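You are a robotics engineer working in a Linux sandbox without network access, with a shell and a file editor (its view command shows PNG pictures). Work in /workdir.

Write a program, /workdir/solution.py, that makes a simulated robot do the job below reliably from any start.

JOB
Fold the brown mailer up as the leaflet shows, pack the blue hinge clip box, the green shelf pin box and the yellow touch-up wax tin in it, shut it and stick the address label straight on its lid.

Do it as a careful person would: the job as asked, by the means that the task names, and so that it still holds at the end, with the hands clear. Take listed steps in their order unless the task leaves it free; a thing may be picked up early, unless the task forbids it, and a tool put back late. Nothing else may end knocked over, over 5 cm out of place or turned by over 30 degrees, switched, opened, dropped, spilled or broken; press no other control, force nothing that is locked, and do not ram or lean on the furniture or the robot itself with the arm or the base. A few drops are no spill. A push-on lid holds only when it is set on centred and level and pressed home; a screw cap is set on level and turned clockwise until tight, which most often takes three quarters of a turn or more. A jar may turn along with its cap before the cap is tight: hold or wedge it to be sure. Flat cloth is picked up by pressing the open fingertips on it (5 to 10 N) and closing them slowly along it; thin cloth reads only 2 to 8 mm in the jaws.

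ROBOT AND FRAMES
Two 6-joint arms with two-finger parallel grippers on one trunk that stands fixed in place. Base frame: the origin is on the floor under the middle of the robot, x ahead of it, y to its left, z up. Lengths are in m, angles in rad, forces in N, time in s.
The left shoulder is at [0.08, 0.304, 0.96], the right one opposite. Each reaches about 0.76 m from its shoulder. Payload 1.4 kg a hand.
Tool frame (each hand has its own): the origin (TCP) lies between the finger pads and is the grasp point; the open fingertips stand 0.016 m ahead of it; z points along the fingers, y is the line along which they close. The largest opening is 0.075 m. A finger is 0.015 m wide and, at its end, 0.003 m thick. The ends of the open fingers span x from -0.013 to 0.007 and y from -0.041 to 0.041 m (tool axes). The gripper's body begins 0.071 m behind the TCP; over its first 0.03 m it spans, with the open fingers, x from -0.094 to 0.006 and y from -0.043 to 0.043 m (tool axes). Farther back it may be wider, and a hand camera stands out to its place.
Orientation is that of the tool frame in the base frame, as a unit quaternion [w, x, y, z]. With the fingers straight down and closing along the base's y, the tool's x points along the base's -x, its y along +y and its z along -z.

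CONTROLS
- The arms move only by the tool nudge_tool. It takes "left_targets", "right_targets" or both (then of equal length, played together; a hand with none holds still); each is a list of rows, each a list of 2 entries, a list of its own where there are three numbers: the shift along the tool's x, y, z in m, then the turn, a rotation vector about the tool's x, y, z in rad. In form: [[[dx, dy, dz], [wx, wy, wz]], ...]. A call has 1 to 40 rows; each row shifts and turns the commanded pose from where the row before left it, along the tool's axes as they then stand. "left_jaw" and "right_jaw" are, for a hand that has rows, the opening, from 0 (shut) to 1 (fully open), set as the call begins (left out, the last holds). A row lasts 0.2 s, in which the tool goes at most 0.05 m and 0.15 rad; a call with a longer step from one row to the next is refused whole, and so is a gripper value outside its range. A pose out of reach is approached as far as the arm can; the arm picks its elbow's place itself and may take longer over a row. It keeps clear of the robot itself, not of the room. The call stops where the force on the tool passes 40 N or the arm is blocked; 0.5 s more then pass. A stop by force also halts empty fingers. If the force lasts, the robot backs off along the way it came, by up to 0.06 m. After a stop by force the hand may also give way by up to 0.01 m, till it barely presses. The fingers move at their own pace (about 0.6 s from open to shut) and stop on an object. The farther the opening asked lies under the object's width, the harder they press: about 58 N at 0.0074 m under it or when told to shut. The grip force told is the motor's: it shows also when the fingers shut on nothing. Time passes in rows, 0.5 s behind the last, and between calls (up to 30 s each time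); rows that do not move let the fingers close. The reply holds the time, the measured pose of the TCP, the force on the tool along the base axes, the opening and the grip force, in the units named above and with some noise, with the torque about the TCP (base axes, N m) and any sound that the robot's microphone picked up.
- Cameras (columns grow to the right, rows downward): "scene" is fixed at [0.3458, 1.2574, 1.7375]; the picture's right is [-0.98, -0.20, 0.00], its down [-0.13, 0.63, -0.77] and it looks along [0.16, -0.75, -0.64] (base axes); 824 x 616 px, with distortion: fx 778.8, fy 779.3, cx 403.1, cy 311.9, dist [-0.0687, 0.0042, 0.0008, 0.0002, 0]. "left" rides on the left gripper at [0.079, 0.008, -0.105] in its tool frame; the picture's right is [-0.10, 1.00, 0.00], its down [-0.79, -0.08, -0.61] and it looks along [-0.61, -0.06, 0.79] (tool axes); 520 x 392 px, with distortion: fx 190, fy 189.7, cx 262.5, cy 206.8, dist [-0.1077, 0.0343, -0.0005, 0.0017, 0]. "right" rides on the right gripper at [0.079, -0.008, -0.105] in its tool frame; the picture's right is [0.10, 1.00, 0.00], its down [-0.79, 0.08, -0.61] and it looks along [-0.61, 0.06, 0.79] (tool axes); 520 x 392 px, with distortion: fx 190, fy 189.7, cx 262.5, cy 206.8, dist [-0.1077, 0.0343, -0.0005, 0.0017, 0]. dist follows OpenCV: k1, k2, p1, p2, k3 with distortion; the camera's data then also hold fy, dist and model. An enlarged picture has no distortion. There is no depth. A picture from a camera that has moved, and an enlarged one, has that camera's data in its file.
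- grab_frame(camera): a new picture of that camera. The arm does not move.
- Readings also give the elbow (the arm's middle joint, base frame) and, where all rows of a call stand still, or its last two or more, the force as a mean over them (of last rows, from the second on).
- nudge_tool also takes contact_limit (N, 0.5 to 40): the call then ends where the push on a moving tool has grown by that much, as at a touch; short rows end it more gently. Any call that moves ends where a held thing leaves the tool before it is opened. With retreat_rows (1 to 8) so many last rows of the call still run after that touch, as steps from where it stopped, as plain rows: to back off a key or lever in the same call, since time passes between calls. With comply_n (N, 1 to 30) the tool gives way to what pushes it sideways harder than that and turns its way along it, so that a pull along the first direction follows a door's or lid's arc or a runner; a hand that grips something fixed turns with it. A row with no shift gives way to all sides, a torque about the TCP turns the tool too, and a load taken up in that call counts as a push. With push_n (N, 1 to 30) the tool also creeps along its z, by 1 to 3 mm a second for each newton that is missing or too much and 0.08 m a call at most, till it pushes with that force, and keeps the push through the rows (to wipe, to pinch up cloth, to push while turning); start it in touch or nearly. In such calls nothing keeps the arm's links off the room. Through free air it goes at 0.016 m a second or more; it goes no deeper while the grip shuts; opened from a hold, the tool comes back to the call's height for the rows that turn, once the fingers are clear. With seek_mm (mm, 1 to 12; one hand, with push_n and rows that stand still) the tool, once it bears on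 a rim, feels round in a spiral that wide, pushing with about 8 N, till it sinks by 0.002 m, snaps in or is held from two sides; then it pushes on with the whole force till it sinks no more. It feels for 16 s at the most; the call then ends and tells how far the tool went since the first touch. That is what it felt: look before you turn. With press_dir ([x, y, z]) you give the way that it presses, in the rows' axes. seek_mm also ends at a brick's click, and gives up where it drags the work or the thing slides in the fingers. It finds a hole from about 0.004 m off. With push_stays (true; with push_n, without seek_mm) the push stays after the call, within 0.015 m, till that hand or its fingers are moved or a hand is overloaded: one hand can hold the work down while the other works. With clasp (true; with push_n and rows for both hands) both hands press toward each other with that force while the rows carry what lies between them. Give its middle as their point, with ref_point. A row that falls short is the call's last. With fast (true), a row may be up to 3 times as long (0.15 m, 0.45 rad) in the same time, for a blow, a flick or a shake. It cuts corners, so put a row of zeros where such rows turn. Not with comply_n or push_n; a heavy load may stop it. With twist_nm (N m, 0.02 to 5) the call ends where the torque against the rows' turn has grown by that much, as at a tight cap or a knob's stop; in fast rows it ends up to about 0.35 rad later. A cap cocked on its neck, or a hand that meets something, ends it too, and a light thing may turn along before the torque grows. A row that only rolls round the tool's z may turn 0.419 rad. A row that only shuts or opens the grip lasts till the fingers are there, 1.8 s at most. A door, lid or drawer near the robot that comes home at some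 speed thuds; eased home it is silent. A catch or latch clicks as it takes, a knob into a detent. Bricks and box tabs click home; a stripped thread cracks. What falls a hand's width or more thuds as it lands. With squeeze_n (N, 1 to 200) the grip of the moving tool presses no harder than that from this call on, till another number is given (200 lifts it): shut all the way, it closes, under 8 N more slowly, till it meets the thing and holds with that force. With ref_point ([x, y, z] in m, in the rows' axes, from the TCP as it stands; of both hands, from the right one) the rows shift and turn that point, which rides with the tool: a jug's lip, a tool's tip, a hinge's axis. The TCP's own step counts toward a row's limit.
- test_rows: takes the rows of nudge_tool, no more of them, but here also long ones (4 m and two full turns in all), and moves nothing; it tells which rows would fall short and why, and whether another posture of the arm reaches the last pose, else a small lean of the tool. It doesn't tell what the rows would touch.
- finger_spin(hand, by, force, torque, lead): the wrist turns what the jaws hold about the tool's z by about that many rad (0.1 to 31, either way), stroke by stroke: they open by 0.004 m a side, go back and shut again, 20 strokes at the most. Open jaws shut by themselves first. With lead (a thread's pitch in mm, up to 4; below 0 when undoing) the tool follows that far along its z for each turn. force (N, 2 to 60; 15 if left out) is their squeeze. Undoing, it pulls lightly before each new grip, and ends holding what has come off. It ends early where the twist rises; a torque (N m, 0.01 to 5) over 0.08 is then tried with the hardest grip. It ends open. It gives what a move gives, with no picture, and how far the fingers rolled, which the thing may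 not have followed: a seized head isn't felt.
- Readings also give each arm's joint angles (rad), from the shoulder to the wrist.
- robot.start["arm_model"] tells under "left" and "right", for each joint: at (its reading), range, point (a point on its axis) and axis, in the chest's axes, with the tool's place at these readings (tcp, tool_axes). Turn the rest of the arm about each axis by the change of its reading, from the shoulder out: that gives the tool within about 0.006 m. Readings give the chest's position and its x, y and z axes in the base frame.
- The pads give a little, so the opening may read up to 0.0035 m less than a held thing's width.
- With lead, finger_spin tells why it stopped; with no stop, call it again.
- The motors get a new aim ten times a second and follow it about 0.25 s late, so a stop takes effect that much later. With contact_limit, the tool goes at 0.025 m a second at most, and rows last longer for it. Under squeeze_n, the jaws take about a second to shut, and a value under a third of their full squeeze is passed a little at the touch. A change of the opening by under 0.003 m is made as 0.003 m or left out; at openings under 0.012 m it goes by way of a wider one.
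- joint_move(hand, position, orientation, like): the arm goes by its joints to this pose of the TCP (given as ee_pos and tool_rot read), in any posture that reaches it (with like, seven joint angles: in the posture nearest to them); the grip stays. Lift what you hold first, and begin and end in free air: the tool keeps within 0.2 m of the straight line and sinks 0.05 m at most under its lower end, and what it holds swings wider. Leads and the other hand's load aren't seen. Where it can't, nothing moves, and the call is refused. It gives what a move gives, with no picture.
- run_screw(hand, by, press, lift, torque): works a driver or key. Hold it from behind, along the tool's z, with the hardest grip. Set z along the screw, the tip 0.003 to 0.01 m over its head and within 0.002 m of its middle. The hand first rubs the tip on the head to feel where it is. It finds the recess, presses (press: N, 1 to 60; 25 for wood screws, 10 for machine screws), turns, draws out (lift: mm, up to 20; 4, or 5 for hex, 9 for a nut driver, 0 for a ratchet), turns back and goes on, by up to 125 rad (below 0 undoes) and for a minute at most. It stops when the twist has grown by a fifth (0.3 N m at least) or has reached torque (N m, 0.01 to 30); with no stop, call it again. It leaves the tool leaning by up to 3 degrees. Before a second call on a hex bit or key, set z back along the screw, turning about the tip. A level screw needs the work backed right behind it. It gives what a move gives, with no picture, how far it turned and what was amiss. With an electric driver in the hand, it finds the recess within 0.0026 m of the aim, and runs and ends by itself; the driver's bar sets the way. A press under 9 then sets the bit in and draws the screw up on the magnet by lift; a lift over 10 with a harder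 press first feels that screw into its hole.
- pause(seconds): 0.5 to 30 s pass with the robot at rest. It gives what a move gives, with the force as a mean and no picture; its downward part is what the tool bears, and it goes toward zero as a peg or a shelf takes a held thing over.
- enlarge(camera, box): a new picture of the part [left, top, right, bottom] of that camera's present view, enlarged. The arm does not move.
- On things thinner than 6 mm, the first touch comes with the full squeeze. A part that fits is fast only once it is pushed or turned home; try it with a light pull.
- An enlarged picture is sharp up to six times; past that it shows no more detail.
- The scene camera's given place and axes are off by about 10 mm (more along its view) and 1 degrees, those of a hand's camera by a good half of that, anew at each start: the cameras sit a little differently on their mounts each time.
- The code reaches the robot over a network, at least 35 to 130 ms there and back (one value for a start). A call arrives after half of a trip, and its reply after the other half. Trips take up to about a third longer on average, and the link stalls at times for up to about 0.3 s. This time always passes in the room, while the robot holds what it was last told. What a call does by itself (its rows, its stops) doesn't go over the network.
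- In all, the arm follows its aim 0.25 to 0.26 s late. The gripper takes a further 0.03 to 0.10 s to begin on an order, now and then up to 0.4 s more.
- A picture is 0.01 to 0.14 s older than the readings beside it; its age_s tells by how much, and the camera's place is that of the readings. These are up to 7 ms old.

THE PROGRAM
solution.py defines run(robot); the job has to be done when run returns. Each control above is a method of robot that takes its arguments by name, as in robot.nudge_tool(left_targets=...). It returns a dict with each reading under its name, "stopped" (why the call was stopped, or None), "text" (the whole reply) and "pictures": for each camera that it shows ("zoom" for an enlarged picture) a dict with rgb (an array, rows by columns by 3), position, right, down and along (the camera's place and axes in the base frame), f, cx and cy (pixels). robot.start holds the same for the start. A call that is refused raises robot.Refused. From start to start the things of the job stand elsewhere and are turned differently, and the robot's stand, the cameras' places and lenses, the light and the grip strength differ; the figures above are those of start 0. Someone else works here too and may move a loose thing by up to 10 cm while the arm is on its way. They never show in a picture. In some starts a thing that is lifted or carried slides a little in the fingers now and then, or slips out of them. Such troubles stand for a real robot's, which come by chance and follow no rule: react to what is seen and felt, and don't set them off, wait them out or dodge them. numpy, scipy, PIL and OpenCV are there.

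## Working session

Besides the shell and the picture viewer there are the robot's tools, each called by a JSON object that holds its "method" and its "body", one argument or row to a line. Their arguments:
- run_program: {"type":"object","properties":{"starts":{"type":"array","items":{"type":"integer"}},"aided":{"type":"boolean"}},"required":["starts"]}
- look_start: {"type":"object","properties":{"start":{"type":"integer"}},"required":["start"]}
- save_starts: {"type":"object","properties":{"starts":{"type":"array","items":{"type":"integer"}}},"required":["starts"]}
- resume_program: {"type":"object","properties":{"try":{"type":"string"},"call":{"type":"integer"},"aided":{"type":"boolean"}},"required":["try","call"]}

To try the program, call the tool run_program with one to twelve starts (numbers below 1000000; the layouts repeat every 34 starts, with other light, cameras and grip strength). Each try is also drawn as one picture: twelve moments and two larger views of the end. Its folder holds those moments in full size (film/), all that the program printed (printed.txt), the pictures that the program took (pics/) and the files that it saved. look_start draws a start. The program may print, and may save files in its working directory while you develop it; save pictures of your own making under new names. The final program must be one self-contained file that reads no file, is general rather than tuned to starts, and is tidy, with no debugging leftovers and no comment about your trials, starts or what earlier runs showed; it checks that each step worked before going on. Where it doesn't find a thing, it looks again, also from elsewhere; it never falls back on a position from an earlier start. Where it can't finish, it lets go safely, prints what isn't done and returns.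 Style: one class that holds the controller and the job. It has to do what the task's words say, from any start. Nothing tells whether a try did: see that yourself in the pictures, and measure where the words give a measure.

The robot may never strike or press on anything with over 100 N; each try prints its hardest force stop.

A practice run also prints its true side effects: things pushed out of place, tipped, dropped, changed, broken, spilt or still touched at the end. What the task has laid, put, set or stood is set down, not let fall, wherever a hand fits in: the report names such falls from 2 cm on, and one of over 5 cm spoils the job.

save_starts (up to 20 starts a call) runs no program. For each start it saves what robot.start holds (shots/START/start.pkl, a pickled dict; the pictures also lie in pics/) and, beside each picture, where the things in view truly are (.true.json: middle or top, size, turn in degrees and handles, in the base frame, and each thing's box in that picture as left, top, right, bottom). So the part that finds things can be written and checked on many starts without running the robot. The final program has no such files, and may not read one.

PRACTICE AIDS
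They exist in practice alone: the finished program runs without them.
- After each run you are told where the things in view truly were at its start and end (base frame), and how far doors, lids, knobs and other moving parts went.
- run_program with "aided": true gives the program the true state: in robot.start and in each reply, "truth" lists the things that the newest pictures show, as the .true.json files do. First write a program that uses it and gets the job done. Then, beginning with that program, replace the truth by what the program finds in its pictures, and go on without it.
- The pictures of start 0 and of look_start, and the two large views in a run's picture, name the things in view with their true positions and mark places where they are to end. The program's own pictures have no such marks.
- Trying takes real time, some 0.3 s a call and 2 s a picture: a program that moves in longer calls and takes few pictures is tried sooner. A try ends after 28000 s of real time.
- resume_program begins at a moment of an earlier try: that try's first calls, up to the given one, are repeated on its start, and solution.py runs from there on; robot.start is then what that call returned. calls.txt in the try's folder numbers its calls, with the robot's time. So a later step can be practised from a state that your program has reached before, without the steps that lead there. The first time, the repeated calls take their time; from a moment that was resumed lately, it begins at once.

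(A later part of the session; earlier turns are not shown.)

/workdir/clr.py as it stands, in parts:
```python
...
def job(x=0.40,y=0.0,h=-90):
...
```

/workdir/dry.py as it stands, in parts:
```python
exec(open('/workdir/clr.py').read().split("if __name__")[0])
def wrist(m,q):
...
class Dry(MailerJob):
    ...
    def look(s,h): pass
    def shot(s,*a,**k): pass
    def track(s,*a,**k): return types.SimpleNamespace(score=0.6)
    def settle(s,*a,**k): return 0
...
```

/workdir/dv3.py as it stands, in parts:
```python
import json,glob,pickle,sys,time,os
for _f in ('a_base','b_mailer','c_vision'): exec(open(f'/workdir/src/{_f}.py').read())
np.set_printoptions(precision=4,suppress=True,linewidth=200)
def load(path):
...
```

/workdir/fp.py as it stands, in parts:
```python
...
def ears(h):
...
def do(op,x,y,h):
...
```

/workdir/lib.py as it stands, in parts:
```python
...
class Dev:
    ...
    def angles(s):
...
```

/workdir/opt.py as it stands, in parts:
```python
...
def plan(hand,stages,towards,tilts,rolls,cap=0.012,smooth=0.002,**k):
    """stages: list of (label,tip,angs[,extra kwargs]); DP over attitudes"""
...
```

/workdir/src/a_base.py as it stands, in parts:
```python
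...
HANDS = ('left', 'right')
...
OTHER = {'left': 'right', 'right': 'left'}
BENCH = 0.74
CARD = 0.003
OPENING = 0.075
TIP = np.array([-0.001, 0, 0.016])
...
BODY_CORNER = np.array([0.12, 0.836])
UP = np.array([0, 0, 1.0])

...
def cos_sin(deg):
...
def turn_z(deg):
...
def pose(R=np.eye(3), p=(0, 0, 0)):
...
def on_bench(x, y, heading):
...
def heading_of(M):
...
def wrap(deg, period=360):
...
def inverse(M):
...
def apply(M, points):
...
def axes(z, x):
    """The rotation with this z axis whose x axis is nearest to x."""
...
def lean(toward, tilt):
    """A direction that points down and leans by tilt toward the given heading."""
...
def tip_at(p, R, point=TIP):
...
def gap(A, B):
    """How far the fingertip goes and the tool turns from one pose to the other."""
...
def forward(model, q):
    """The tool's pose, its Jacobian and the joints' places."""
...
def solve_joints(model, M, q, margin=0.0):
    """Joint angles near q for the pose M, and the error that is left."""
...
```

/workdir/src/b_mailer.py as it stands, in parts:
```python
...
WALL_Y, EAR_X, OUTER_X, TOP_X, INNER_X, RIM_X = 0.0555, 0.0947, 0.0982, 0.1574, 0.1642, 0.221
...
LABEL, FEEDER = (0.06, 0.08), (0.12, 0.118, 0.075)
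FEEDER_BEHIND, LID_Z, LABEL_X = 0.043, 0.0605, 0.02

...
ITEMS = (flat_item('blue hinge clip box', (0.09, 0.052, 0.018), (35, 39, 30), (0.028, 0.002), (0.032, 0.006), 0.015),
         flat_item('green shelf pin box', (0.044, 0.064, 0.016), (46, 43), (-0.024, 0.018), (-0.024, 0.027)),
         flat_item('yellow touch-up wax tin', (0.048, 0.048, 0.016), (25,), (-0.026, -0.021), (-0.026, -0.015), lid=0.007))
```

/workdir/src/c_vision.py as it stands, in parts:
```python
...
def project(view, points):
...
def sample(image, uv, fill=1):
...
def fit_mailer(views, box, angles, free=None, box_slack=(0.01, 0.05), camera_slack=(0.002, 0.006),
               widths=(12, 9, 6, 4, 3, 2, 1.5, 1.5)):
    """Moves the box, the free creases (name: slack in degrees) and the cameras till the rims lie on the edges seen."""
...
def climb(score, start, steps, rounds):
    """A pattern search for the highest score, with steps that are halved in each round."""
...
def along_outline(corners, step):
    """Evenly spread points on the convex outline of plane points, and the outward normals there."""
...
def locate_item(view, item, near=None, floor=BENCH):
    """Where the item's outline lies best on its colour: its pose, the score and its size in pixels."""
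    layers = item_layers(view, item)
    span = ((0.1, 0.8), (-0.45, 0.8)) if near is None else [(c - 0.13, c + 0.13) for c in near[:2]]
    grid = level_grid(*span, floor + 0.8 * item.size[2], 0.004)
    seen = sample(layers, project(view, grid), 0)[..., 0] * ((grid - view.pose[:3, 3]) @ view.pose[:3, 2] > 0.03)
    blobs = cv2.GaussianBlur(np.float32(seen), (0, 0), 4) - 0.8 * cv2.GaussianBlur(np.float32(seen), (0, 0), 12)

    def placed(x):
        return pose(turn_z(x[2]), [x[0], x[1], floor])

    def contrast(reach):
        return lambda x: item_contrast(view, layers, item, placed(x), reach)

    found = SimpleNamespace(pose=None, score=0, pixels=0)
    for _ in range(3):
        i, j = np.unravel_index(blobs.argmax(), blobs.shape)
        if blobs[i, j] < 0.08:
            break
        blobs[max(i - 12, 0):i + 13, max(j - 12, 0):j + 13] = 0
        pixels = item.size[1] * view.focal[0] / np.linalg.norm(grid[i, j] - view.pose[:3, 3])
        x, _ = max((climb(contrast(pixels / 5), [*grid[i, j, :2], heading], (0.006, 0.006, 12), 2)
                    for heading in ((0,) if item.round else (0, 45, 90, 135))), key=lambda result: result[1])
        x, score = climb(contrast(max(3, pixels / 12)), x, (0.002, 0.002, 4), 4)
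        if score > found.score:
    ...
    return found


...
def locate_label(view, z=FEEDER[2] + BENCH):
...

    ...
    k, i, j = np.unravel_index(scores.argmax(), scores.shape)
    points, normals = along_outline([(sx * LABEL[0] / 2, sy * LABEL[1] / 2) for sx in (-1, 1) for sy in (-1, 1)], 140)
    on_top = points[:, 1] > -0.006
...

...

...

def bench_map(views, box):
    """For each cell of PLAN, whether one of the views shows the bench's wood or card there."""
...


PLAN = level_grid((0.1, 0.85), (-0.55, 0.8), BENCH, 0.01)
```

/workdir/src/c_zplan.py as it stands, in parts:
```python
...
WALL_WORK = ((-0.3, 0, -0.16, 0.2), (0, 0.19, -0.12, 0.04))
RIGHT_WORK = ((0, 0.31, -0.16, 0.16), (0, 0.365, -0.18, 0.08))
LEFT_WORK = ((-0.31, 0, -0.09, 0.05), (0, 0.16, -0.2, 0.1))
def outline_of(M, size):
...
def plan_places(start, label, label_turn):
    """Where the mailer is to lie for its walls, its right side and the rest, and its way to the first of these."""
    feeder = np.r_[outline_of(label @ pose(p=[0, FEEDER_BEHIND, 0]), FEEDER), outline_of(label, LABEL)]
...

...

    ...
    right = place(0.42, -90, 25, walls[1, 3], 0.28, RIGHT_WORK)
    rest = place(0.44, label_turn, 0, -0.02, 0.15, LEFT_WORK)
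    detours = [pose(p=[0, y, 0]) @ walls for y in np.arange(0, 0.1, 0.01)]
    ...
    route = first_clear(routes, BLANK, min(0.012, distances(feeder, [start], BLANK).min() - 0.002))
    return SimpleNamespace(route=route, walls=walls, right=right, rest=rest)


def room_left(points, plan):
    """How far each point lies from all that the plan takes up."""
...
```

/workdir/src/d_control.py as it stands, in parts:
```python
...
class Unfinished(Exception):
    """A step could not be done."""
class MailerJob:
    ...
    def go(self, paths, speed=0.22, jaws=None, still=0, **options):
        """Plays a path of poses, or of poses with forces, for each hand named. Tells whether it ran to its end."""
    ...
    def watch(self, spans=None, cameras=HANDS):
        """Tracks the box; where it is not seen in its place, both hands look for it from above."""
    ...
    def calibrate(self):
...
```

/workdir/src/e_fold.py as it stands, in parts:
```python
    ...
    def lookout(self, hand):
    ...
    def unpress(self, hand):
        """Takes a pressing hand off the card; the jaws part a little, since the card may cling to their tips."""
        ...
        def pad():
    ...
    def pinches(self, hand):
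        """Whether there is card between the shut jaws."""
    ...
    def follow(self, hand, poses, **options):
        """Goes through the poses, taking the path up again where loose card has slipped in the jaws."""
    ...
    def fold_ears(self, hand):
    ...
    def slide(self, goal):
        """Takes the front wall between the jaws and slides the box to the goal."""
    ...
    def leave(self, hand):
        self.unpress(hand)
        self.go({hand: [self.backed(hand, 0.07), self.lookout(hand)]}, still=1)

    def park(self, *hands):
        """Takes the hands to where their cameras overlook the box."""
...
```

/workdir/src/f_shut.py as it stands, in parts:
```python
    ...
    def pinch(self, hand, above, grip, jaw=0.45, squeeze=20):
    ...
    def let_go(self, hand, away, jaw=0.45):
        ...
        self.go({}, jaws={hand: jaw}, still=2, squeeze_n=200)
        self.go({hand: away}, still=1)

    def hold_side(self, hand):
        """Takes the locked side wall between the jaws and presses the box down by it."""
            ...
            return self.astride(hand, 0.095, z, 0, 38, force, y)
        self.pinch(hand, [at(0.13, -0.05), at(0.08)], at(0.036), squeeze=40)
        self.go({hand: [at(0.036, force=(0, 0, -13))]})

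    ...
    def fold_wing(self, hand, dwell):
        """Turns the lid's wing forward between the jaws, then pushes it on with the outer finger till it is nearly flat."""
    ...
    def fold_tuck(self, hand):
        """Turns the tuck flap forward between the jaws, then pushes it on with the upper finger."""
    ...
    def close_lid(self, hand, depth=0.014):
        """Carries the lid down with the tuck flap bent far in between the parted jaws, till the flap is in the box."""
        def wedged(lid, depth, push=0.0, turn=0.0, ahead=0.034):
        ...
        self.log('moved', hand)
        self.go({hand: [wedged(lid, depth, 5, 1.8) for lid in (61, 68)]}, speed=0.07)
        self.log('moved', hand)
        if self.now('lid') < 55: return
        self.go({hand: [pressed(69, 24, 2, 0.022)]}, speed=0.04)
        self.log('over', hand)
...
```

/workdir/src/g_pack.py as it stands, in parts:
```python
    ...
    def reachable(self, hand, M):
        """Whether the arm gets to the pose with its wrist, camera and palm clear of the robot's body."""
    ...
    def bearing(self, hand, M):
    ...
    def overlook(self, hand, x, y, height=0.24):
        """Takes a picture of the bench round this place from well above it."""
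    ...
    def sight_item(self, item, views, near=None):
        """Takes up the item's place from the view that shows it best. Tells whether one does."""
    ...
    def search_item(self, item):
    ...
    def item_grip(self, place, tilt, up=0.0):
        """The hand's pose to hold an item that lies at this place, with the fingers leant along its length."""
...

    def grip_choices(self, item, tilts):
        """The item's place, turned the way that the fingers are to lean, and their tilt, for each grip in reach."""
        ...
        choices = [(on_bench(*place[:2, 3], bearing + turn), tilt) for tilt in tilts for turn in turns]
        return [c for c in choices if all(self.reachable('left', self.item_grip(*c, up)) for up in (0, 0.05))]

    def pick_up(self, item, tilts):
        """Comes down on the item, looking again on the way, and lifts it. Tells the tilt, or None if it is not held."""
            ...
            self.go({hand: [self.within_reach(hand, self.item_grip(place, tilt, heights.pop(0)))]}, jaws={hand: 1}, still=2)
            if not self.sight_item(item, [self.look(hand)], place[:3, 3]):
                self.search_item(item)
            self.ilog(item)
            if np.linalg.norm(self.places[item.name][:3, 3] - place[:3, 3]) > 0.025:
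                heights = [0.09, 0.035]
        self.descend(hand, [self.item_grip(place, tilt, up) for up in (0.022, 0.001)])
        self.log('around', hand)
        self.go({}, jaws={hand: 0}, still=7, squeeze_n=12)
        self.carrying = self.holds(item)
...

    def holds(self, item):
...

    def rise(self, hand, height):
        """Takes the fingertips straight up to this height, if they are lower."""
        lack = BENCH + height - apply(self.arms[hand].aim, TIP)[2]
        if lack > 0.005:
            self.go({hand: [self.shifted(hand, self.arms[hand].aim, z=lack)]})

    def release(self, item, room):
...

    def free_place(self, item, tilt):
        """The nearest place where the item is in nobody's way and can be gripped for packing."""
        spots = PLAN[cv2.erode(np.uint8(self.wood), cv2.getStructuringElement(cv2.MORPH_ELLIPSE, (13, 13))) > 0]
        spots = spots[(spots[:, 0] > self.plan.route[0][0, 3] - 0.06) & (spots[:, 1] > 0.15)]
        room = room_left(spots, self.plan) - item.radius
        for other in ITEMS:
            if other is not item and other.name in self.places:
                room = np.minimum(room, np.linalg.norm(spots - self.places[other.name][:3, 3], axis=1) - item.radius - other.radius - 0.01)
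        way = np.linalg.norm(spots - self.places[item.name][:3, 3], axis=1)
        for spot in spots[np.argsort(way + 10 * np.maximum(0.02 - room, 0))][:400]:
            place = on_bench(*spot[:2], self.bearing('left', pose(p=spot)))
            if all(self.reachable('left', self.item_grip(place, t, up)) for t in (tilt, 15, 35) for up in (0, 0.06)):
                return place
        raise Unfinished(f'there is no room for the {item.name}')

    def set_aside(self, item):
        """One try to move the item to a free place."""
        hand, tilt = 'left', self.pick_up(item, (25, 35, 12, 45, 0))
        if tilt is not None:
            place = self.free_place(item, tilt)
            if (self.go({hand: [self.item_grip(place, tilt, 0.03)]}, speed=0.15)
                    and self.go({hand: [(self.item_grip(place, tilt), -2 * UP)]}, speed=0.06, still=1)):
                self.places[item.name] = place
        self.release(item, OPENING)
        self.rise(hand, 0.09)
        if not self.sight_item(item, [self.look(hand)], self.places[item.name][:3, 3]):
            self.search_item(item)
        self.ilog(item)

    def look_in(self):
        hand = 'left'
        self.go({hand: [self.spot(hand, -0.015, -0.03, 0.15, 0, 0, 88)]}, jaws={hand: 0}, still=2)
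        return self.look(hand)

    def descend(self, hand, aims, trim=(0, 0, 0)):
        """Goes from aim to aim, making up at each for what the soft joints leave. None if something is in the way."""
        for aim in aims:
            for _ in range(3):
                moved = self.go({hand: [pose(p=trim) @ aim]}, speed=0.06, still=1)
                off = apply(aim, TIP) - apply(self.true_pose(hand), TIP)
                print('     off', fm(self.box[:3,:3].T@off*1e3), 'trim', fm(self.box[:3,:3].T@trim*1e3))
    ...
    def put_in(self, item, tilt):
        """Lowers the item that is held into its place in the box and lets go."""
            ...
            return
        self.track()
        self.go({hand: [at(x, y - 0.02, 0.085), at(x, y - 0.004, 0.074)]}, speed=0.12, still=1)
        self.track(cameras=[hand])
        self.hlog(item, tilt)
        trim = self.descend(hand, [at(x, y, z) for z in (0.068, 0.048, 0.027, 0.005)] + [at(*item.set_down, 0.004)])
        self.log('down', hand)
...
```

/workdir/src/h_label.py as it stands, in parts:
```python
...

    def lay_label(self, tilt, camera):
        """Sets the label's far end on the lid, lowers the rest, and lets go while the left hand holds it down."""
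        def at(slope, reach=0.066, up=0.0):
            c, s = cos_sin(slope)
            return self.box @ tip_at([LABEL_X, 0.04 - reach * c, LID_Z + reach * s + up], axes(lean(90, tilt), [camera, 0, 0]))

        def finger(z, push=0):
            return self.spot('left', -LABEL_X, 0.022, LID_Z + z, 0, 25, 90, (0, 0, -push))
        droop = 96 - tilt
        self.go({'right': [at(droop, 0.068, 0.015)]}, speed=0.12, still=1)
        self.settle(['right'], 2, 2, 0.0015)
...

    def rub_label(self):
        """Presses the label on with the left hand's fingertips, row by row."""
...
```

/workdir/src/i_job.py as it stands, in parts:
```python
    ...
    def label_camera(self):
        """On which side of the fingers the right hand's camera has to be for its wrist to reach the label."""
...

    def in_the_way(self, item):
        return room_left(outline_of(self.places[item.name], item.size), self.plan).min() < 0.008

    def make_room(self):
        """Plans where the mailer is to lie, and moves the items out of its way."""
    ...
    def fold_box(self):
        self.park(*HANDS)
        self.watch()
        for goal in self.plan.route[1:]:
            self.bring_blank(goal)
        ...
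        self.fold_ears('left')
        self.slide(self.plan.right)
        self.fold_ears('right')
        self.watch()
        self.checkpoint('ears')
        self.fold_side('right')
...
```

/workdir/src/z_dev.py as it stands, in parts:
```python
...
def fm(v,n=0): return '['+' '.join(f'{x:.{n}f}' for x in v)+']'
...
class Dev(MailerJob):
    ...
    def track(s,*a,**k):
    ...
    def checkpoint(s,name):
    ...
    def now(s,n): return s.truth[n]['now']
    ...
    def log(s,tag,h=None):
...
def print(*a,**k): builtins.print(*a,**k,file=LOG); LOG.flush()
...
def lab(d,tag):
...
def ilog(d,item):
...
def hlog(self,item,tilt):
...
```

```bash
cd /workdir; python3 - <<'E'
def sub(f,*pairs):
    s=open(f).read()
    for a,b in zip(pairs[::2],pairs[1::2]):
        assert s.count(a)>=1,(f,a[:60]); s=s.replace(a,b)
    open(f,'w').write(s)
def cut(f,a,b,new):
    s=open(f).read(); i=s.index(a); j=s.index(b,i) if b else len(s); open(f,'w').write(s[:i]+new+s[j:])
open('ed.py','w').write('''def sub(f,*pairs):
    f='/workdir/src/'+f+'.py'; s=open(f).read()
    for a,b in zip(pairs[::2],pairs[1::2]):
        assert s.count(a)>=1,(f,a[:60]); s=s.replace(a,b)
    open(f,'w').write(s)
def cut(f,a,b,new):
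    f='/workdir/src/'+f+'.py'; s=open(f).read(); i=s.index(a); j=s.index(b,i) if b else len(s); open(f,'w').write(s[:i]+new+s[j:])
''')
E
python3 - <<'E'
import sys; sys.path.insert(0,'/workdir')
from ed import *
cut('c_vision',"    points, normals = along_outline([(sx * LABEL[0]","def bench_map",'''    found = fit_label(view, pose(turn_z(headings[k]), grid[i, j]), True)
    found.score = scores.max() * (found.score > 0.2)
    return found


def fit_label(view, guess, on_feeder):
    """The pose near the guess at which the label's outline parts bright from dark best, and that contrast."""
    points, normals = along_outline([(sx * LABEL[0] / 2, sy * LABEL[1] / 2) for sx in (-1, 1) for sy in (-1, 1)], 140)
    backed = points[:, 1] > (-0.006 if on_feeder else -1)

    def placed(x):
        return pose(turn_z(x[2]), [x[0], x[1], guess[2, 3]])

    def contrast(x, reach):
        across = points[backed, None] + normals[backed, None] * reach * np.array([-1, -0.4, 0.4, 1])[:, None]
        levels = sample(view.layers[..., 0], project(view, apply(placed(x), np.pad(across, ((0, 0), (0, 0), (0, 1))))))
        return (np.exp(levels - 5.5) @ [0.5, 0.5, -0.5, -0.5]).mean()

    pixel = np.linalg.norm(guess[:3, 3] - view.pose[:3, 3]) / view.focal[0]
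    x, _ = climb(lambda x: contrast(x, 0.008), [*guess[:2, 3], heading_of(guess)], (0.003, 0.003, 4), 2)
    x, score = climb(lambda x: contrast(x, max(0.003, 2 * pixel)), x, (0.001, 0.001, 2), 4)
    return SimpleNamespace(pose=placed(x), score=score)


''')
sub('c_vision',"its pose, the score and its size in pixels.\"\"\"\n    cell, bright","its pose and the score.\"\"\"\n    cell, bright")
sub('e_fold','''        self.unpress(hand)
        self.go({hand: [self.backed(hand, 0.07), self.lookout(hand)]}, still=1)''','''        """Takes a hand that holds the box down off it."""
        if self.pinches(hand):
            self.let_go(hand, [])
        else:
            self.unpress(hand)
        self.go({hand: [self.backed(hand, 0.07), self.lookout(hand)]}, still=1)''')
sub('c_zplan',"RIGHT_WORK = ((0, 0.31, -0.16, 0.16), (0, 0.365, -0.18, 0.08))","EAR_WORK = ((0, 0.31, -0.16, 0.16),)\nRIGHT_WORK = EAR_WORK + ((0, 0.365, -0.18, 0.08),)",
"    rest = place(","    ears = right if right[1, 3] < 0.2 else place(0.42, -90, 25, walls[1, 3], 0.28, EAR_WORK)\n    rest = place(",
"walls=walls, right=right","walls=walls, ears=ears, right=right",
"for its walls, its right side and the rest","for its walls, right ears, right side and the rest")
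sub('i_job',"        self.slide(self.plan.right)\n        self.fold_ears('right')\n        self.watch()\n","        self.slide(self.plan.ears)\n        self.fold_ears('right')\n        self.slide(self.plan.right)\n",
"    def in_the_way(self, item):\n        return room_left(outline_of(self.places[item.name], item.size), self.plan).min() < 0.008",
"    def in_the_way(self, item):\n        return room_left(outline_of(self.places[item.name], item.size), self.plan).min() < 0.008")
sub('g_pack',"        return [c for c in choices if all(self.reachable('left', self.item_grip(*c, up)) for up in (0, 0.05))]",
"        return [choice for choice in choices if self.can_grip(item, *choice)]",
'''    def grip_choices(self, item, tilts):''','''    def can_grip(self, item, place, tilt):
        """Whether the left hand gets to the item at this place without meeting the others or the standing box."""
        blocks = [(self.places[other.name], np.array(other.size) * [0.5, 0.5, 1])
                  for other in ITEMS if other is not item and other.name in self.places]
        if self.angles['back wall'] > 45:
            blocks += [(self.box, (0.1, 0.06, 0.062)), (self.box @ pose(p=[0, 0.06, 0]), (0.14, 0.012, 0.225))]
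        M = self.item_grip(place, tilt)
        return all(np.linalg.norm(np.maximum(np.abs(apply(inverse(frame) @ M, middle)) - half, 0)) > radius
                   for frame, half in blocks for *middle, radius in HAND_BALLS) and all(
            self.reachable('left', self.item_grip(place, tilt, up)) for up in (0, 0.05))

    def grip_choices(self, item, tilts):''')
sub('a_base',"UP = np.array","HAND_BALLS = ((0, -0.04, 0.008, 0.012), (0, 0.04, 0.008, 0.012), (0.087, 0, -0.118, 0.026), (-0.045, 0, -0.08, 0.075),\n              (-0.044, 0, -0.2, 0.08))\nUP = np.array")
cut('g_pack',"    def free_place","    def look_in",'''    def free_place(self, item, tilt):
        """The nearest place on the bench where the item is in nobody's way and can be gripped for packing."""
        spots = PLAN[cv2.erode(np.uint8(self.wood), cv2.getStructuringElement(cv2.MORPH_ELLIPSE, (11, 11))) > 0]
        far = np.linalg.norm((spots - self.arms['left'].model.points[0])[:, :2], axis=1)
        spots = spots[(spots[:, 0] > self.plan.route[0][0, 3] - 0.06) & (spots[:, 0] < 0.62) & (spots[:, 1] > 0.15)
                      & (far < 0.53 + 0.25 * cos_sin(min(tilt, item.tilts[0]))[1])]
        room = room_left(spots, self.plan) - item.radius
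        for other in ITEMS:
            if other is not item:
                apart = np.linalg.norm(spots - self.places[other.name][:3, 3], axis=1)
                room = np.minimum(room, apart - item.radius - other.radius)
        way = np.linalg.norm(spots - self.places[item.name][:3, 3], axis=1)
        for spot in spots[np.argsort(way + 20 * np.maximum(0.018 - room, 0))][:300]:
            for turn in (0, 25, -25):
                place = on_bench(*spot[:2], self.bearing('left', pose(p=spot)) + turn)
                if self.can_grip(item, place, tilt) and self.can_grip(item, place, item.tilts[0]):
                    return place
        return self.places[item.name]

    def set_aside(self, item):
        """One try to move the item to a free place."""
        hand, tilt = 'left', self.pick_up(item, (25, 35, 12, 45, 0))
        if tilt is not None:
            self.put_down(item, self.free_place(item, tilt), tilt)
        self.rise(hand, 0.09)
        self.refind(item)

    def put_down(self, item, place, tilt):
        self.go({'left': [self.item_grip(place, tilt, max(0.03, self.height('left') - 0.007))]}, speed=0.15)
        if self.holds(item):
            self.go({'left': [(self.item_grip(place, tilt), -2 * UP)]}, speed=0.06, still=1)
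            self.places[item.name] = place
        self.release(item, OPENING)

    def refind(self, item):
        if not self.sight_item(item, [self.look('left')], self.places[item.name][:3, 3]):
            self.search_item(item)
        self.ilog(item)

''')
sub('g_pack','''            if not self.sight_item(item, [self.look(hand)], place[:3, 3]):
                self.search_item(item)
            self.ilog(item)
''','''            self.refind(item)
''','''        self.descend(hand, [self.item_grip(place, tilt, up) for up in (0.022, 0.001)])
        self.log('around', hand)
''','''        if self.descend(hand, [self.item_grip(place, tilt, up) for up in (0.022, 0.001)]) is None:
            return None
        self.log('around', hand)
''','''    def rise(self, hand, height):
        """Takes the fingertips straight up to this height, if they are lower."""
        lack = BENCH + height - apply(self.arms[hand].aim, TIP)[2]
''','''    def height(self, hand):
        return apply(self.arms[hand].aim, TIP)[2] - BENCH

    def rise(self, hand, height):
        """Takes the fingertips straight up to this height, if they are lower."""
        lack = height - self.height(hand)
''','''        self.track()
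        self.go({hand: [at(x, y - 0.02''','''        self.watch()
        self.go({hand: [at(x, y - 0.02''',"        self.hlog(item, tilt)\n","")
sub('f_shut','''        self.go({hand: away}, still=1)''','''        if away:
            self.go({hand: away}, still=1)''','''        self.pinch(hand, [at(0.13, -0.05), at(0.08)], at(0.036), squeeze=40)
        self.go({hand: [at(0.036, force=(0, 0, -13))]})''','''        if self.arms[hand].force[2] > -10:
            self.pinch(hand, [at(0.13, -0.05), at(0.08)], at(0.036), squeeze=40)
            self.go({hand: [at(0.036, force=(0, 0, -13))]})''',
"        if self.now('lid') < 55: return\n","",
"        self.go({hand: [wedged(lid, depth, 5, 1.8) for lid in (61, 68)]}, speed=0.07)","        self.go({hand: [wedged(61, depth, 4.5, 2), wedged(68, depth, 3.5, 2.4)]}, speed=0.07)")
sub('h_label',"    def lay_label(self, tilt, camera):",'''    def take_label(self, camera):
        """Pinches the label's free end and peels it off. Tells whether it has left the feeder."""
        hand = 'right'

        def at(y, z):
            return self.label @ tip_at([0, y, z], axes(lean(90, LABEL_TILT), [camera, 0, 0]))

        def sight():
            found = fit_label(self.look(hand), self.label, True)
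            self.log(f'label {found.score:.2f} {fm(apply(inverse(self.label), found.pose[:3, 3]) * 1e3)} {heading_of(inverse(self.label) @ found.pose):.0f}')
            if found.score > 0.2 and np.less(gap(found.pose, self.label), (0.02, 0.2)).all():
                self.label = found.pose
            return found.score > 0.2
        self.overlook(hand, *self.label[:2, 3], 0.22)
        self.go({hand: [at(-0.07, 0.09)]}, jaws={hand: 0.35}, still=2)
        sight()
        self.lab2()
        self.go({hand: [at(-0.058, 0.03), at(-0.055, 0)]}, speed=0.1, still=1)
        self.settle([hand], 3)
        self.go({hand: [(at(-0.026, 0.004), self.arms[hand].force)]}, speed=0.05, still=1)
        self.log('around', hand)
        self.go({}, jaws={hand: 0}, still=6, squeeze_n=20)
        self.log(f'shut {self.reading[hand + "_gripper_width"]}', hand)
        for path in (((-0.027, 0.02), (-0.015, 0.045)), ((-0.01, 0.07), (-0.03, 0.11))):
            self.follow(hand, [at(*point) for point in path], speed=0.04, still=1)
        if not sight():
            return True
        self.go({}, jaws={hand: 0.35}, still=2, squeeze_n=200)
        return False

    def lay_label(self, camera):''',"axes(lean(90, tilt), [camera, 0, 0]))\n\n        def finger","axes(lean(90, LABEL_TILT), [camera, 0, 0]))\n\n        def finger",
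"0.022, LID_Z + z, 0, 25, 90,","0.026, LID_Z + z, 0, 33, 90,","droop = 96 - tilt\n","droop = 96 - LABEL_TILT\n        self.go({'right': [at(droop, 0.068, 0.06)]}, speed=0.12, still=1)\n        self.track(cameras=['left'])\n")
sub('b_mailer',"FEEDER_BEHIND, LID_Z, LABEL_X = 0.043, 0.0605, 0.02","FEEDER_BEHIND, LID_Z, LABEL_X, LABEL_TILT = 0.043, 0.0605, 0.02, 50")
open('/workdir/src/z_dev.py','a').write('''
def lab2(d):
    t=d.truth['address label']; print(d.n,'label err',fm(apply(inverse(d.label),t['centre'])*1e3),f"{wrap(t['yaw']-heading_of(d.label)):.0f}")
Dev.lab2=lab2
''')
open('/workdir/src/i_job.py','a').write('''
    def lies_inside(self, item):
        view = self.look_in()
        box = fit_mailer([view], self.box, self.angles).box
        found = locate_item(view, item, box[:3, 3], BENCH + CARD)
        if found.score < 0.4:
            return False
        self.places[item.name] = found.pose
        self.log(f'inside {found.score:.2f} {fm(apply(inverse(box), found.pose[:3, 3]) * 1e3)}')
        self.ilog(item)
        return (np.abs(apply(inverse(box), found.pose[:3, 3])[:2]) < (0.08, 0.045)).all()

    def pack(self, item):
        self.go({'right': [self.spot('right', 0.2, -0.03, 0.18, 20, 22, 30)]})
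        for _ in range(6):
            self.rise('left', 0.14)
            self.overlook('left', *self.places[item.name][:2, 3])
            self.refind(item)
            if not self.grip_choices(item, item.tilts):
                self.set_aside(item)
                continue
            tilt = self.pick_up(item, item.tilts)
            if tilt is None:
                continue
            self.put_in(item, tilt)
            if self.holds(item) and self.carrying:
                self.put_down(item, self.free_place(item, tilt), tilt)
            elif self.lies_inside(item):
                return
            self.carrying = False
        raise Unfinished(f'the {item.name} is not packed')

    def fold_flaps(self):
        self.park(*HANDS)
        self.watch({'lid': (-5, 25)})
        for hand in HANDS:
            name = f'{hand} wing'
            for dwell in (6, 10, 14, 20):
                if self.angles[name] > 84:
                    break
                if self.arms[hand].force[2] < -10:
                    self.park(hand)
                    self.watch()
                self.hold_side(OTHER[hand])
                self.fold_wing(hand, dwell)
                self.park(hand)
                self.watch({name: (0, 130), 'lid': (-5, 25)}, [hand])
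            else:
                raise Unfinished(f'the {name} does not stay in')
        for _ in range(4):
            if self.angles['tuck flap'] > 48:
                return self.park(*HANDS)
            self.hold_side('left')
            self.go({'right': [self.spot('right', 0.1, -0.03, 0.24, 45, 35, 50)]})
            self.fold_tuck('right')
            self.park('right')
            self.watch({'tuck flap': (0, 100), 'lid': (-5, 25)}, ['right'])
        raise Unfinished('the tuck flap does not stay in')

    def shut_box(self):
        self.fold_flaps()
        self.checkpoint('flaps')
        for _ in range(4):
            self.watch({'tuck flap': (0, 100), 'lid': (-5, 100)})
            if self.angles['lid'] > 85:
                return
            self.go({'left': [self.spot('left', 0.25, -0.01, 0.16, 20, 22, 30)],
                     'right': [self.spot('right', 0.1, -0.03, 0.24, 45, 35, 50)]})
            self.close_lid('right')
            self.park(*HANDS)
            self.angles.update({'lid': 91, 'tuck flap': 92})
        raise Unfinished('the lid is not shut')

    def label_box(self):
        camera = self.label_camera()
        if not any(self.take_label(camera) for _ in range(3)):
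            raise Unfinished('the label does not come off the feeder')
        self.checkpoint('held')
        self.lay_label(camera)
        self.rub_label()
        self.park(*HANDS)
        self.watch()
        wanted = self.box @ pose(p=[LABEL_X, 0, LID_Z])
        found = max((fit_label(self.look(hand), wanted, False) for hand in HANDS), key=lambda fit: fit.score)
        self.lab(f'end {found.score:.2f} {fm(apply(inverse(wanted), found.pose[:3, 3]) * 1e3)} {heading_of(inverse(wanted) @ found.pose):.0f}')

    def work(self):
        self.calibrate()
        self.log('cal ' + fm(self.misfit, 1))
        self.make_room()
        self.checkpoint('room')
        self.fold_box()
        for item in ITEMS:
            self.pack(item)
        self.checkpoint('packed')
        self.shut_box()
        self.checkpoint('shut')
        self.label_box()
''')
E
cat > t9.py <<'E'
exec(open('/workdir/fp.py').read().split("if __name__=='__main__':")[0])
import json,sys
def truth(i):
    T={}
    for f in glob.glob(f'/workdir/shots/{i}/pics/*.true.json'):
        t=json.load(open(f)); t=t if isinstance(t,list) else t.get('things',t); T.update({x['name']:x for x in t})
    return T
def P(t,add=0): return on_bench(*t['centre'][:2],t['yaw']+add)
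for i in map(int,sys.argv[1:] or range(34)):
    T=truth(i); b=P(T['brown mailer']); j=job(b[0,3],b[1,3],heading_of(b)); j.label=pose(turn_z(T['address label']['yaw']),T['address label']['centre'])
    j.places={it.name:P(T[it.name],90*(it.colour=='green')) for it in ITEMS}; j.wood=(PLAN[...,1]<max(0.62,max(p[1,3] for p in j.places.values())+0.07))&(PLAN[...,0]>b[0,3]-0.12)
    j.plan=pl=plan_places(b,j.label,-88 if j.label_camera()>0 else -70); o=''
    for _ in range(6):
        bl=[it for it in ITEMS if j.in_the_way(it)]
        if not bl: break
        it=max(bl,key=lambda it:j.places[it.name][1,3]); c=j.grip_choices(it,(25,35,12,45,0))
        if not c: o+=f' NOGRIP {it.colour}'; break
        j.places[it.name]=j.free_place(it,c[0][1]); o+=f' {it.colour[0]}{c[0][1]}'
    else: o+=' NOROOM'
    j.box=pl.rest; j.angles['back wall']=88; o+=' |'
    for it in ITEMS:
        if not j.grip_choices(it,it.tilts):
            c=j.grip_choices(it,(25,35,12,45,0))
            if not c: o+=f' NOGRIP {it.colour}'
            else:
                j.places[it.name]=j.free_place(it,c[0][1]); o+=f' {it.colour[0]}{c[0][1]}'+('' if j.grip_choices(it,it.tilts) else 'BAD')
        j.places[it.name]=j.box
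    o+=' |'
    for op,M in (('back',pl.walls),('front',pl.walls),('lears',pl.walls),('rears',pl.ears),('rside',pl.right),('lside',pl.rest),('shut',pl.rest)):
        D=do(op,M[0,3],M[1,3],heading_of(M)); bad={k:v for k,v in D.bad.items() if v<-0.002 and not(k[1:]=='lean' and v>-0.008)}
        if bad: o+=f' {op}:'+','.join(f'{k}{v*1e3:.0f}' for k,v in bad.items())
    print(i,f'y{pl.walls[1,3]*100:.0f},{pl.ears[1,3]*100:.0f},{pl.right[1,3]*100:.0f},{pl.rest[1,3]*100:.0f} c{j.label_camera()}',o,flush=True)
E
sed -i 's/    def shot(s,\*a,\*\*k): pass/    def shot(s,*a,**k): pass\n    def pinches(s,h): return s.arms[h].force[2]>-15\n    def checkpoint(s,n): pass/' dry.py
(timeout 550 python3 t9.py $(seq 0 16) > /tmp/a.txt 2>&1 & timeout 550 python3 t9.py $(seq 17 33) > /tmp/b.txt 2>&1; wait); cat /tmp/a.txt /tmp/b.txt | cut -c1-200
```

```text
0 y13,22,27,7 c1  | y35 | back:rlean-17 rears:rIK-9 rside:rlean-9
1 y3,18,18,-2 c1  g25 y25 | | rears:rIK-3
2 y9,19,25,5 c1  b25 y25 g12 | | back:rlean-9 rears:rIK-5
3 y3,17,17,-2 c1  b25 g25 | |
4 y-2,8,8,-2 c1  | y35 | front:lIK-13
5 y-2,6,6,-2 c1  b25 | y35 | front:lIK-11
6 y5,14,20,-1 c1  y25 | NOGRIP green |
7 y10,19,25,4 c1  b25 g25 | | back:rlean-10 rears:rIK-5
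8 y0,16,16,-2 c-1  b25 g25 | y35 | front:lIK-8
9 y14,24,28,10 c1  b25 g25 | | back:rlean-17 rears:rIK-386 rside:rlean-9
10 y7,16,22,1 c1  g25 | | back:rlean-9
11 y8,17,22,2 c1  g25 | NOGRIP blue | back:rlean-9
12 y0,14,14,-2 c1  g25 b25 y25 | | front:lIK-8
13 y1,15,15,-2 c1  b25 y25 g25 | | front:lIK-5
14 y7,15,21,0 c1  g25 | y45 |
15 y5,19,19,-2 c1  y25 | g25 | rears:rIK-5
16 y4,18,18,-2 c1  b25 y25 g25 | | rears:rIK-3
17 y5,14,20,-1 c1  y25 b25 | g12 |
18 y7,20,24,5 c1  b25 | y45 | rears:rIK-6
19 y8,20,25,4 c1  b25 g25 | | back:rlean-9 rears:rIK-6
20 y4,15,20,0 c1  b25 | NOGRIP green |
21 y-2,12,12,-2 c1  g25 y25 | | front:lIK-13
22 y10,19,25,4 c1  b25 NOGRIP green | NOGRIP green | back:rlean-10 rears:rIK-5
23 y6,16,21,1 c1  b25 | |
24 y-2,9,9,-2 c1  b25 y25 | | front:lIK-13
25 y0,17,17,-2 c1  b25 y25 | NOGRIP green | front:lIK-8
26 y-1,13,13,-2 c1  b25 | | front:lIK-11
27 y-2,10,10,-2 c-1  y25 | b0 | front:lIK-13
28 y-2,8,8,-2 c-1  b25 y25 | | front:lIK-13
29 y-2,11,11,-2 c-1  b25 | | front:lIK-13
30 y-2,13,13,-2 c1  y25 b35 | | front:lIK-13
31 y7,17,22,2 c1  b25 | y35 | back:rlean-11
32 y-2,11,11,-2 c1  g25 y25 | | front:lIK-13
33 y14,24,28,10 c1  y25 b25 | | back:rlean-17 rears:rIK-386 rside:rlean-9
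```

```bash
cd /workdir; cat > /tmp/t.py <<'E'
exec(open('/workdir/t9.py').read().split("for i in map")[0])
for i,c in ((6,1),(11,0),(20,1),(22,1),(25,1)):
    T=truth(i); it=ITEMS[c]; p=P(T[it.name],90*(c==1)); j=job(); print(i,it.colour,fm(p[:2,3]*1e3),f"turn {wrap(heading_of(p)-j.bearing('left',p),180):.0f} far {np.hypot(p[0,3]-0.06,p[1,3]-0.304):.2f}",[fm(np.array(T[o.name]['centre'][:2])*1e3) for o in ITEMS if o is not it])
def cell(op,x,y,h):
    D=do(op,x,y,h); bad={k:v for k,v in D.bad.items() if v<-0.002 and not(k[1:]=='lean' and v>-0.008)}
    return ','.join(f'{k}{v*1e3:.0f}' for k,v in bad.items()) or '.'
for op,x,ys,hs in (('rears',0.42,(0.1,0.18,0.24),(-90,-80,-70,-60)),('rside',0.42,(0.2,0.28),(-90,-80,-70)),('front',0.415,(-0.02,0.02,0.14),(-95,-85,-75)),('front',0.44,(-0.02,),(-95,-85,-75)),('back',0.415,(0.07,0.14),(-85,-75,-65))):
    for y in ys: print(op,x,y,[f'{h}:'+cell(op,x,y,h) for h in hs],flush=True)
E
python3 /tmp/t.py
```

```text
6 green [649 360] turn -60 far 0.59 ['[447 474]', '[460 376]']
11 blue [616 362] turn -75 far 0.56 ['[464 453]', '[606 498]']
20 green [237 407] turn 12 far 0.20 ['[392 402]', '[532 401]']
22 green [574 350] turn -88 far 0.52 ['[458 461]', '[518 571]']
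25 green [616 361] turn -76 far 0.56 ['[379 345]', '[503 251]']
rears 0.42 0.1 ['-90:.', '-80:.', '-70:rlean-22,rIK-356', '-60:rlean-45,rIK-365']
rears 0.42 0.18 ['-90:rIK-13', '-80:rIK-368', '-70:rlean-29,rIK-375', '-60:rlean-67,rIK-384']
rears 0.42 0.24 ['-90:rIK-24', '-80:rlean-11,rIK-388', '-70:rlean-49,rIK-395', '-60:rlean-103,rIK-405']
rside 0.42 0.2 ['-90:.', '-80:.', '-70:rlean-13']
rside 0.42 0.28 ['-90:.', '-80:rlean-12', '-70:rlean-23']
front 0.415 -0.02 ['-95:.', '-85:lIK-14', '-75:lIK-46']
front 0.415 0.02 ['-95:.', '-85:.', '-75:lIK-28']
front 0.415 0.14 ['-95:.', '-85:.', '-75:.']
front 0.44 -0.02 ['-95:.', '-85:lIK-12', '-75:lIK-43']
back 0.415 0.07 ['-85:llean-9', '-75:rlean-9', '-65:rlean-12']
back 0.415 0.14 ['-85:rlean-16,lIK-26,llean-26', '-75:rlean-17', '-65:rlean-24']
```

```bash
cd /workdir; cat > /tmp/t.py <<'E'
exec(open('/workdir/t9.py').read().split("for i in map")[0])
def cell(op,x,y,h):
    D=do(op,x,y,h); bad={k:v for k,v in D.bad.items() if v<-0.001 and not(k[1:]=='lean' and v>-0.006)}
    return ','.join(f'{k}{v*1e3:.0f}' for k,v in bad.items()) or '.'
for op,x,ys,hs in (('rears',0.42,(0.06,0.12,0.18,0.24),(-105,-98,-92,-86)),('rears',0.39,(0.18,0.24),(-105,-98,-92,-86)),('rside',0.42,(0.06,0.14,0.2,0.28),(-100,-94,-88)),('front',0.415,(-0.02,0.02,0.07),(-98,-92,-88,-84)),('back',0.415,(-0.02,0.02,0.07,0.14),(-92,-88,-84,-80)),('lears',0.415,(-0.02,0.07,0.14),(-92,-86,-80)),('lside',0.44,(-0.02,0.1),(-88,-70)),('shut',0.44,(-0.02,0.1),(-88,-70))):
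    for y in ys: print(op,x,y,[f'{h}:'+cell(op,x,y,h) for h in hs],flush=True)
E
python3 /tmp/t.py
```

```text
rears 0.42 0.06 ['-105:rlim5-1,rIK-25', '-98:rlim5-1,rIK-5', '-92:.', '-86:.']
rears 0.42 0.12 ['-105:rIK-39,rlim5-1', '-98:rlim5-1,rIK-21', '-92:rlim5-1,rIK-5', '-86:.']
rears 0.42 0.18 ['-105:rlim5-1,rIK-52', '-98:rIK-33,rlim5-1', '-92:rlim5-1,rIK-18', '-86:rlim5-1,rIK-4']
rears 0.42 0.24 ['-105:rlim5-1,rIK-61', '-98:rIK-43,rlim5-1', '-92:rIK-29,rlim5-1', '-86:rlim5-1,rIK-15']
rears 0.39 0.18 ['-105:rlim5-1,rIK-58', '-98:rlim5-1,rIK-38', '-92:rlim5-1,rIK-23', '-86:rlim5-1,rIK-8']
rears 0.39 0.24 ['-105:rlim5-1,rIK-67', '-98:rlim5-1,rIK-48', '-92:rlim5-1,rIK-33', '-86:rlim5-1,rIK-19']
rside 0.42 0.06 ['-100:.', '-94:.', '-88:.']
rside 0.42 0.14 ['-100:.', '-94:.', '-88:.']
rside 0.42 0.2 ['-100:.', '-94:.', '-88:.']
rside 0.42 0.28 ['-100:rlean-11', '-94:rlean-9', '-88:rlean-6']
front 0.415 -0.02 ['-98:.', '-92:.', '-88:llim5-1,lIK-4', '-84:llim5-1,lIK-17']
front 0.415 0.02 ['-98:.', '-92:.', '-88:.', '-84:llim5-1']
front 0.415 0.07 ['-98:.', '-92:.', '-88:.', '-84:.']
back 0.415 -0.02 ['-92:llean-15', '-88:.', '-84:.', '-80:.']
back 0.415 0.02 ['-92:llim3-1,llean-20', '-88:llean-9', '-84:.', '-80:.']
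back 0.415 0.07 ['-92:lIK-46,llim3-1,llean-26', '-88:llean-17', '-84:rlean-7,llean-9', '-80:rlean-7']
back 0.415 0.14 ['-92:rlean-11,llean-34,llim5-1,lIK-81,llim3-1', '-88:rlean-14,llim5-1,lIK-73,llim3-1,llean-27', '-84:rlean-16,llim5-1,lIK-16,llim3-1,llean-20', '-80:rlean-17,lIK-5,llim3-1,llean-12']
lears 0.415 -0.02 ['-92:.', '-86:.', '-80:llim5-1']
lears 0.415 0.07 ['-92:.', '-86:.', '-80:.']
lears 0.415 0.14 ['-92:.', '-86:.', '-80:.']
lside 0.44 -0.02 ['-88:.', '-70:.']
lside 0.44 0.1 ['-88:.', '-70:lBcam-1']
shut 0.44 -0.02 ['-88:.', '-70:rlim5-1']
shut 0.44 0.1 ['-88:.', '-70:.']
```

```bash
cd /workdir; cat > /tmp/t.py <<'E'
exec(open('/workdir/t9.py').read().split("for i in map")[0])
j=job(0.42,0.2,-80); m=j.arms['right'].model; print(np.degrees(m.limits).round().T)
for h in (-86,-80):
  j.box=on_bench(0.42,0.2,h)
  for way,att in ((1,(44,-87)),(-1,(38,-82))):
    for past,across,z in ((-0.06,-0.039,0.086),(-0.06,-0.039,0.035),(-0.038,0,0.026),(0.015,0.015,0.026)):
        M=j.spot('right',EAR_X-past,way*(WALL_Y-across),z,0,*att)[0]; q,e=solve_joints(m,M,m.at); print(h,way,past,fm(np.degrees(q)),round(e,3),fm(j.box[:3,:3].T@M[:3,2],2))
E
python3 /tmp/t.py
```

```text
[[-148.  -88.    2.  -88.    2. -118.]
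 [ 173.  118.  175.   88.  178.  118.]]
-86 1 -0.06 [22 64 58 41 49 110] 0.0 [-0.69 0.00 -0.72]
-86 1 -0.06 [22 69 59 35 49 110] 0.0 [-0.69 0.00 -0.72]
-86 1 -0.038 [26 63 75 22 50 115] 0.0 [-0.69 0.00 -0.72]
-86 1 0.015 [32 64 74 18 52 118] 0.017 [-0.69 0.00 -0.72]
-86 -1 -0.06 [33 29 120 10 58 115] 0.0 [-0.62 0.00 -0.79]
-86 -1 -0.06 [33 38 121 0 58 115] 0.0 [-0.62 0.00 -0.79]
-86 -1 -0.038 [33 45 108 5 58 115] 0.0 [-0.62 0.00 -0.79]
-86 -1 0.015 [39 51 96 9 60 118] 0.011 [-0.62 0.00 -0.79]
-80 1 -0.06 [22 72 44 46 46 103] 0.0 [-0.73 0.07 -0.68]
-80 1 -0.06 [22 78 44 40 46 103] 0.0 [-0.73 0.07 -0.68]
-80 1 -0.038 [26 72 57 37 48 107] 0.0 [-0.69 0.00 -0.72]
-80 1 0.015 [32 71 59 31 50 115] 0.0 [-0.69 0.00 -0.72]
-80 -1 -0.06 [30 34 111 21 55 105] 0.0 [-0.62 0.00 -0.79]
-80 -1 -0.06 [30 42 112 11 55 105] 0.0 [-0.62 0.00 -0.79]
-80 -1 -0.038 [31 50 99 16 55 106] 0.0 [-0.62 0.00 -0.79]
-80 -1 0.015 [37 55 88 18 57 112] 0.0 [-0.62 0.00 -0.79]
```

```bash
cd /workdir; cat > /tmp/t.py <<'E'
exec(open('/workdir/t9.py').read().split("for i in map")[0])
o=FP.send
def send(s,c,j,op):
    for aim,F,q,Mc in s.rec['right']:
        e=gap(forward(s.arms['right'].model,q)[0],aim)
        if e[0]>0.002 or e[1]>0.02: print(fm(apply(inverse(s.box)@aim,TIP)*1e3),fm(np.degrees(q)),fm(e,3))
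    return o(s,c,j,op)
FP.send=send
D=do('rears',0.42,0.18,-80)
E
python3 /tmp/t.py | head -20
```

```text
[151 78 96] [21 90 2 79 49 84] [0.006 0.022]
[153 86 91] [21 96 2 83 47 91] [0.065 0.227]
[155 94 86] [20 118 2 88 45 96] [0.262 0.675]
[155 94 61] [20 118 2 88 45 97] [0.242 0.682]
[155 94 35] [20 118 2 88 45 97] [0.223 0.688]
[146 94 30] [21 118 2 88 45 99] [0.223 0.710]
[137 94 26] [22 118 2 88 45 100] [0.223 0.731]
[136 85 26] [22 118 2 88 46 100] [0.218 0.715]
[135 75 26] [23 118 2 88 46 100] [0.213 0.698]
[134 65 26] [23 118 2 88 46 100] [0.208 0.682]
[133 56 26] [23 118 2 88 47 100] [0.204 0.667]
[126 48 26] [24 118 2 88 47 101] [0.202 0.677]
[120 41 26] [25 118 2 88 47 102] [0.200 0.687]
[110 41 26] [26 118 2 88 47 104] [0.204 0.705]
[100 41 26] [27 118 2 88 47 105] [0.208 0.723]
[90 41 26] [28 118 2 88 48 107] [0.213 0.740]
[80 41 26] [29 118 2 88 48 108] [0.218 0.757]
[80 44 26] [29 118 2 88 48 108] [0.220 0.757]
[80 48 26] [29 118 2 88 48 108] [0.222 0.757]
[80 52 26] [29 118 2 88 48 108] [0.224 0.757]
```

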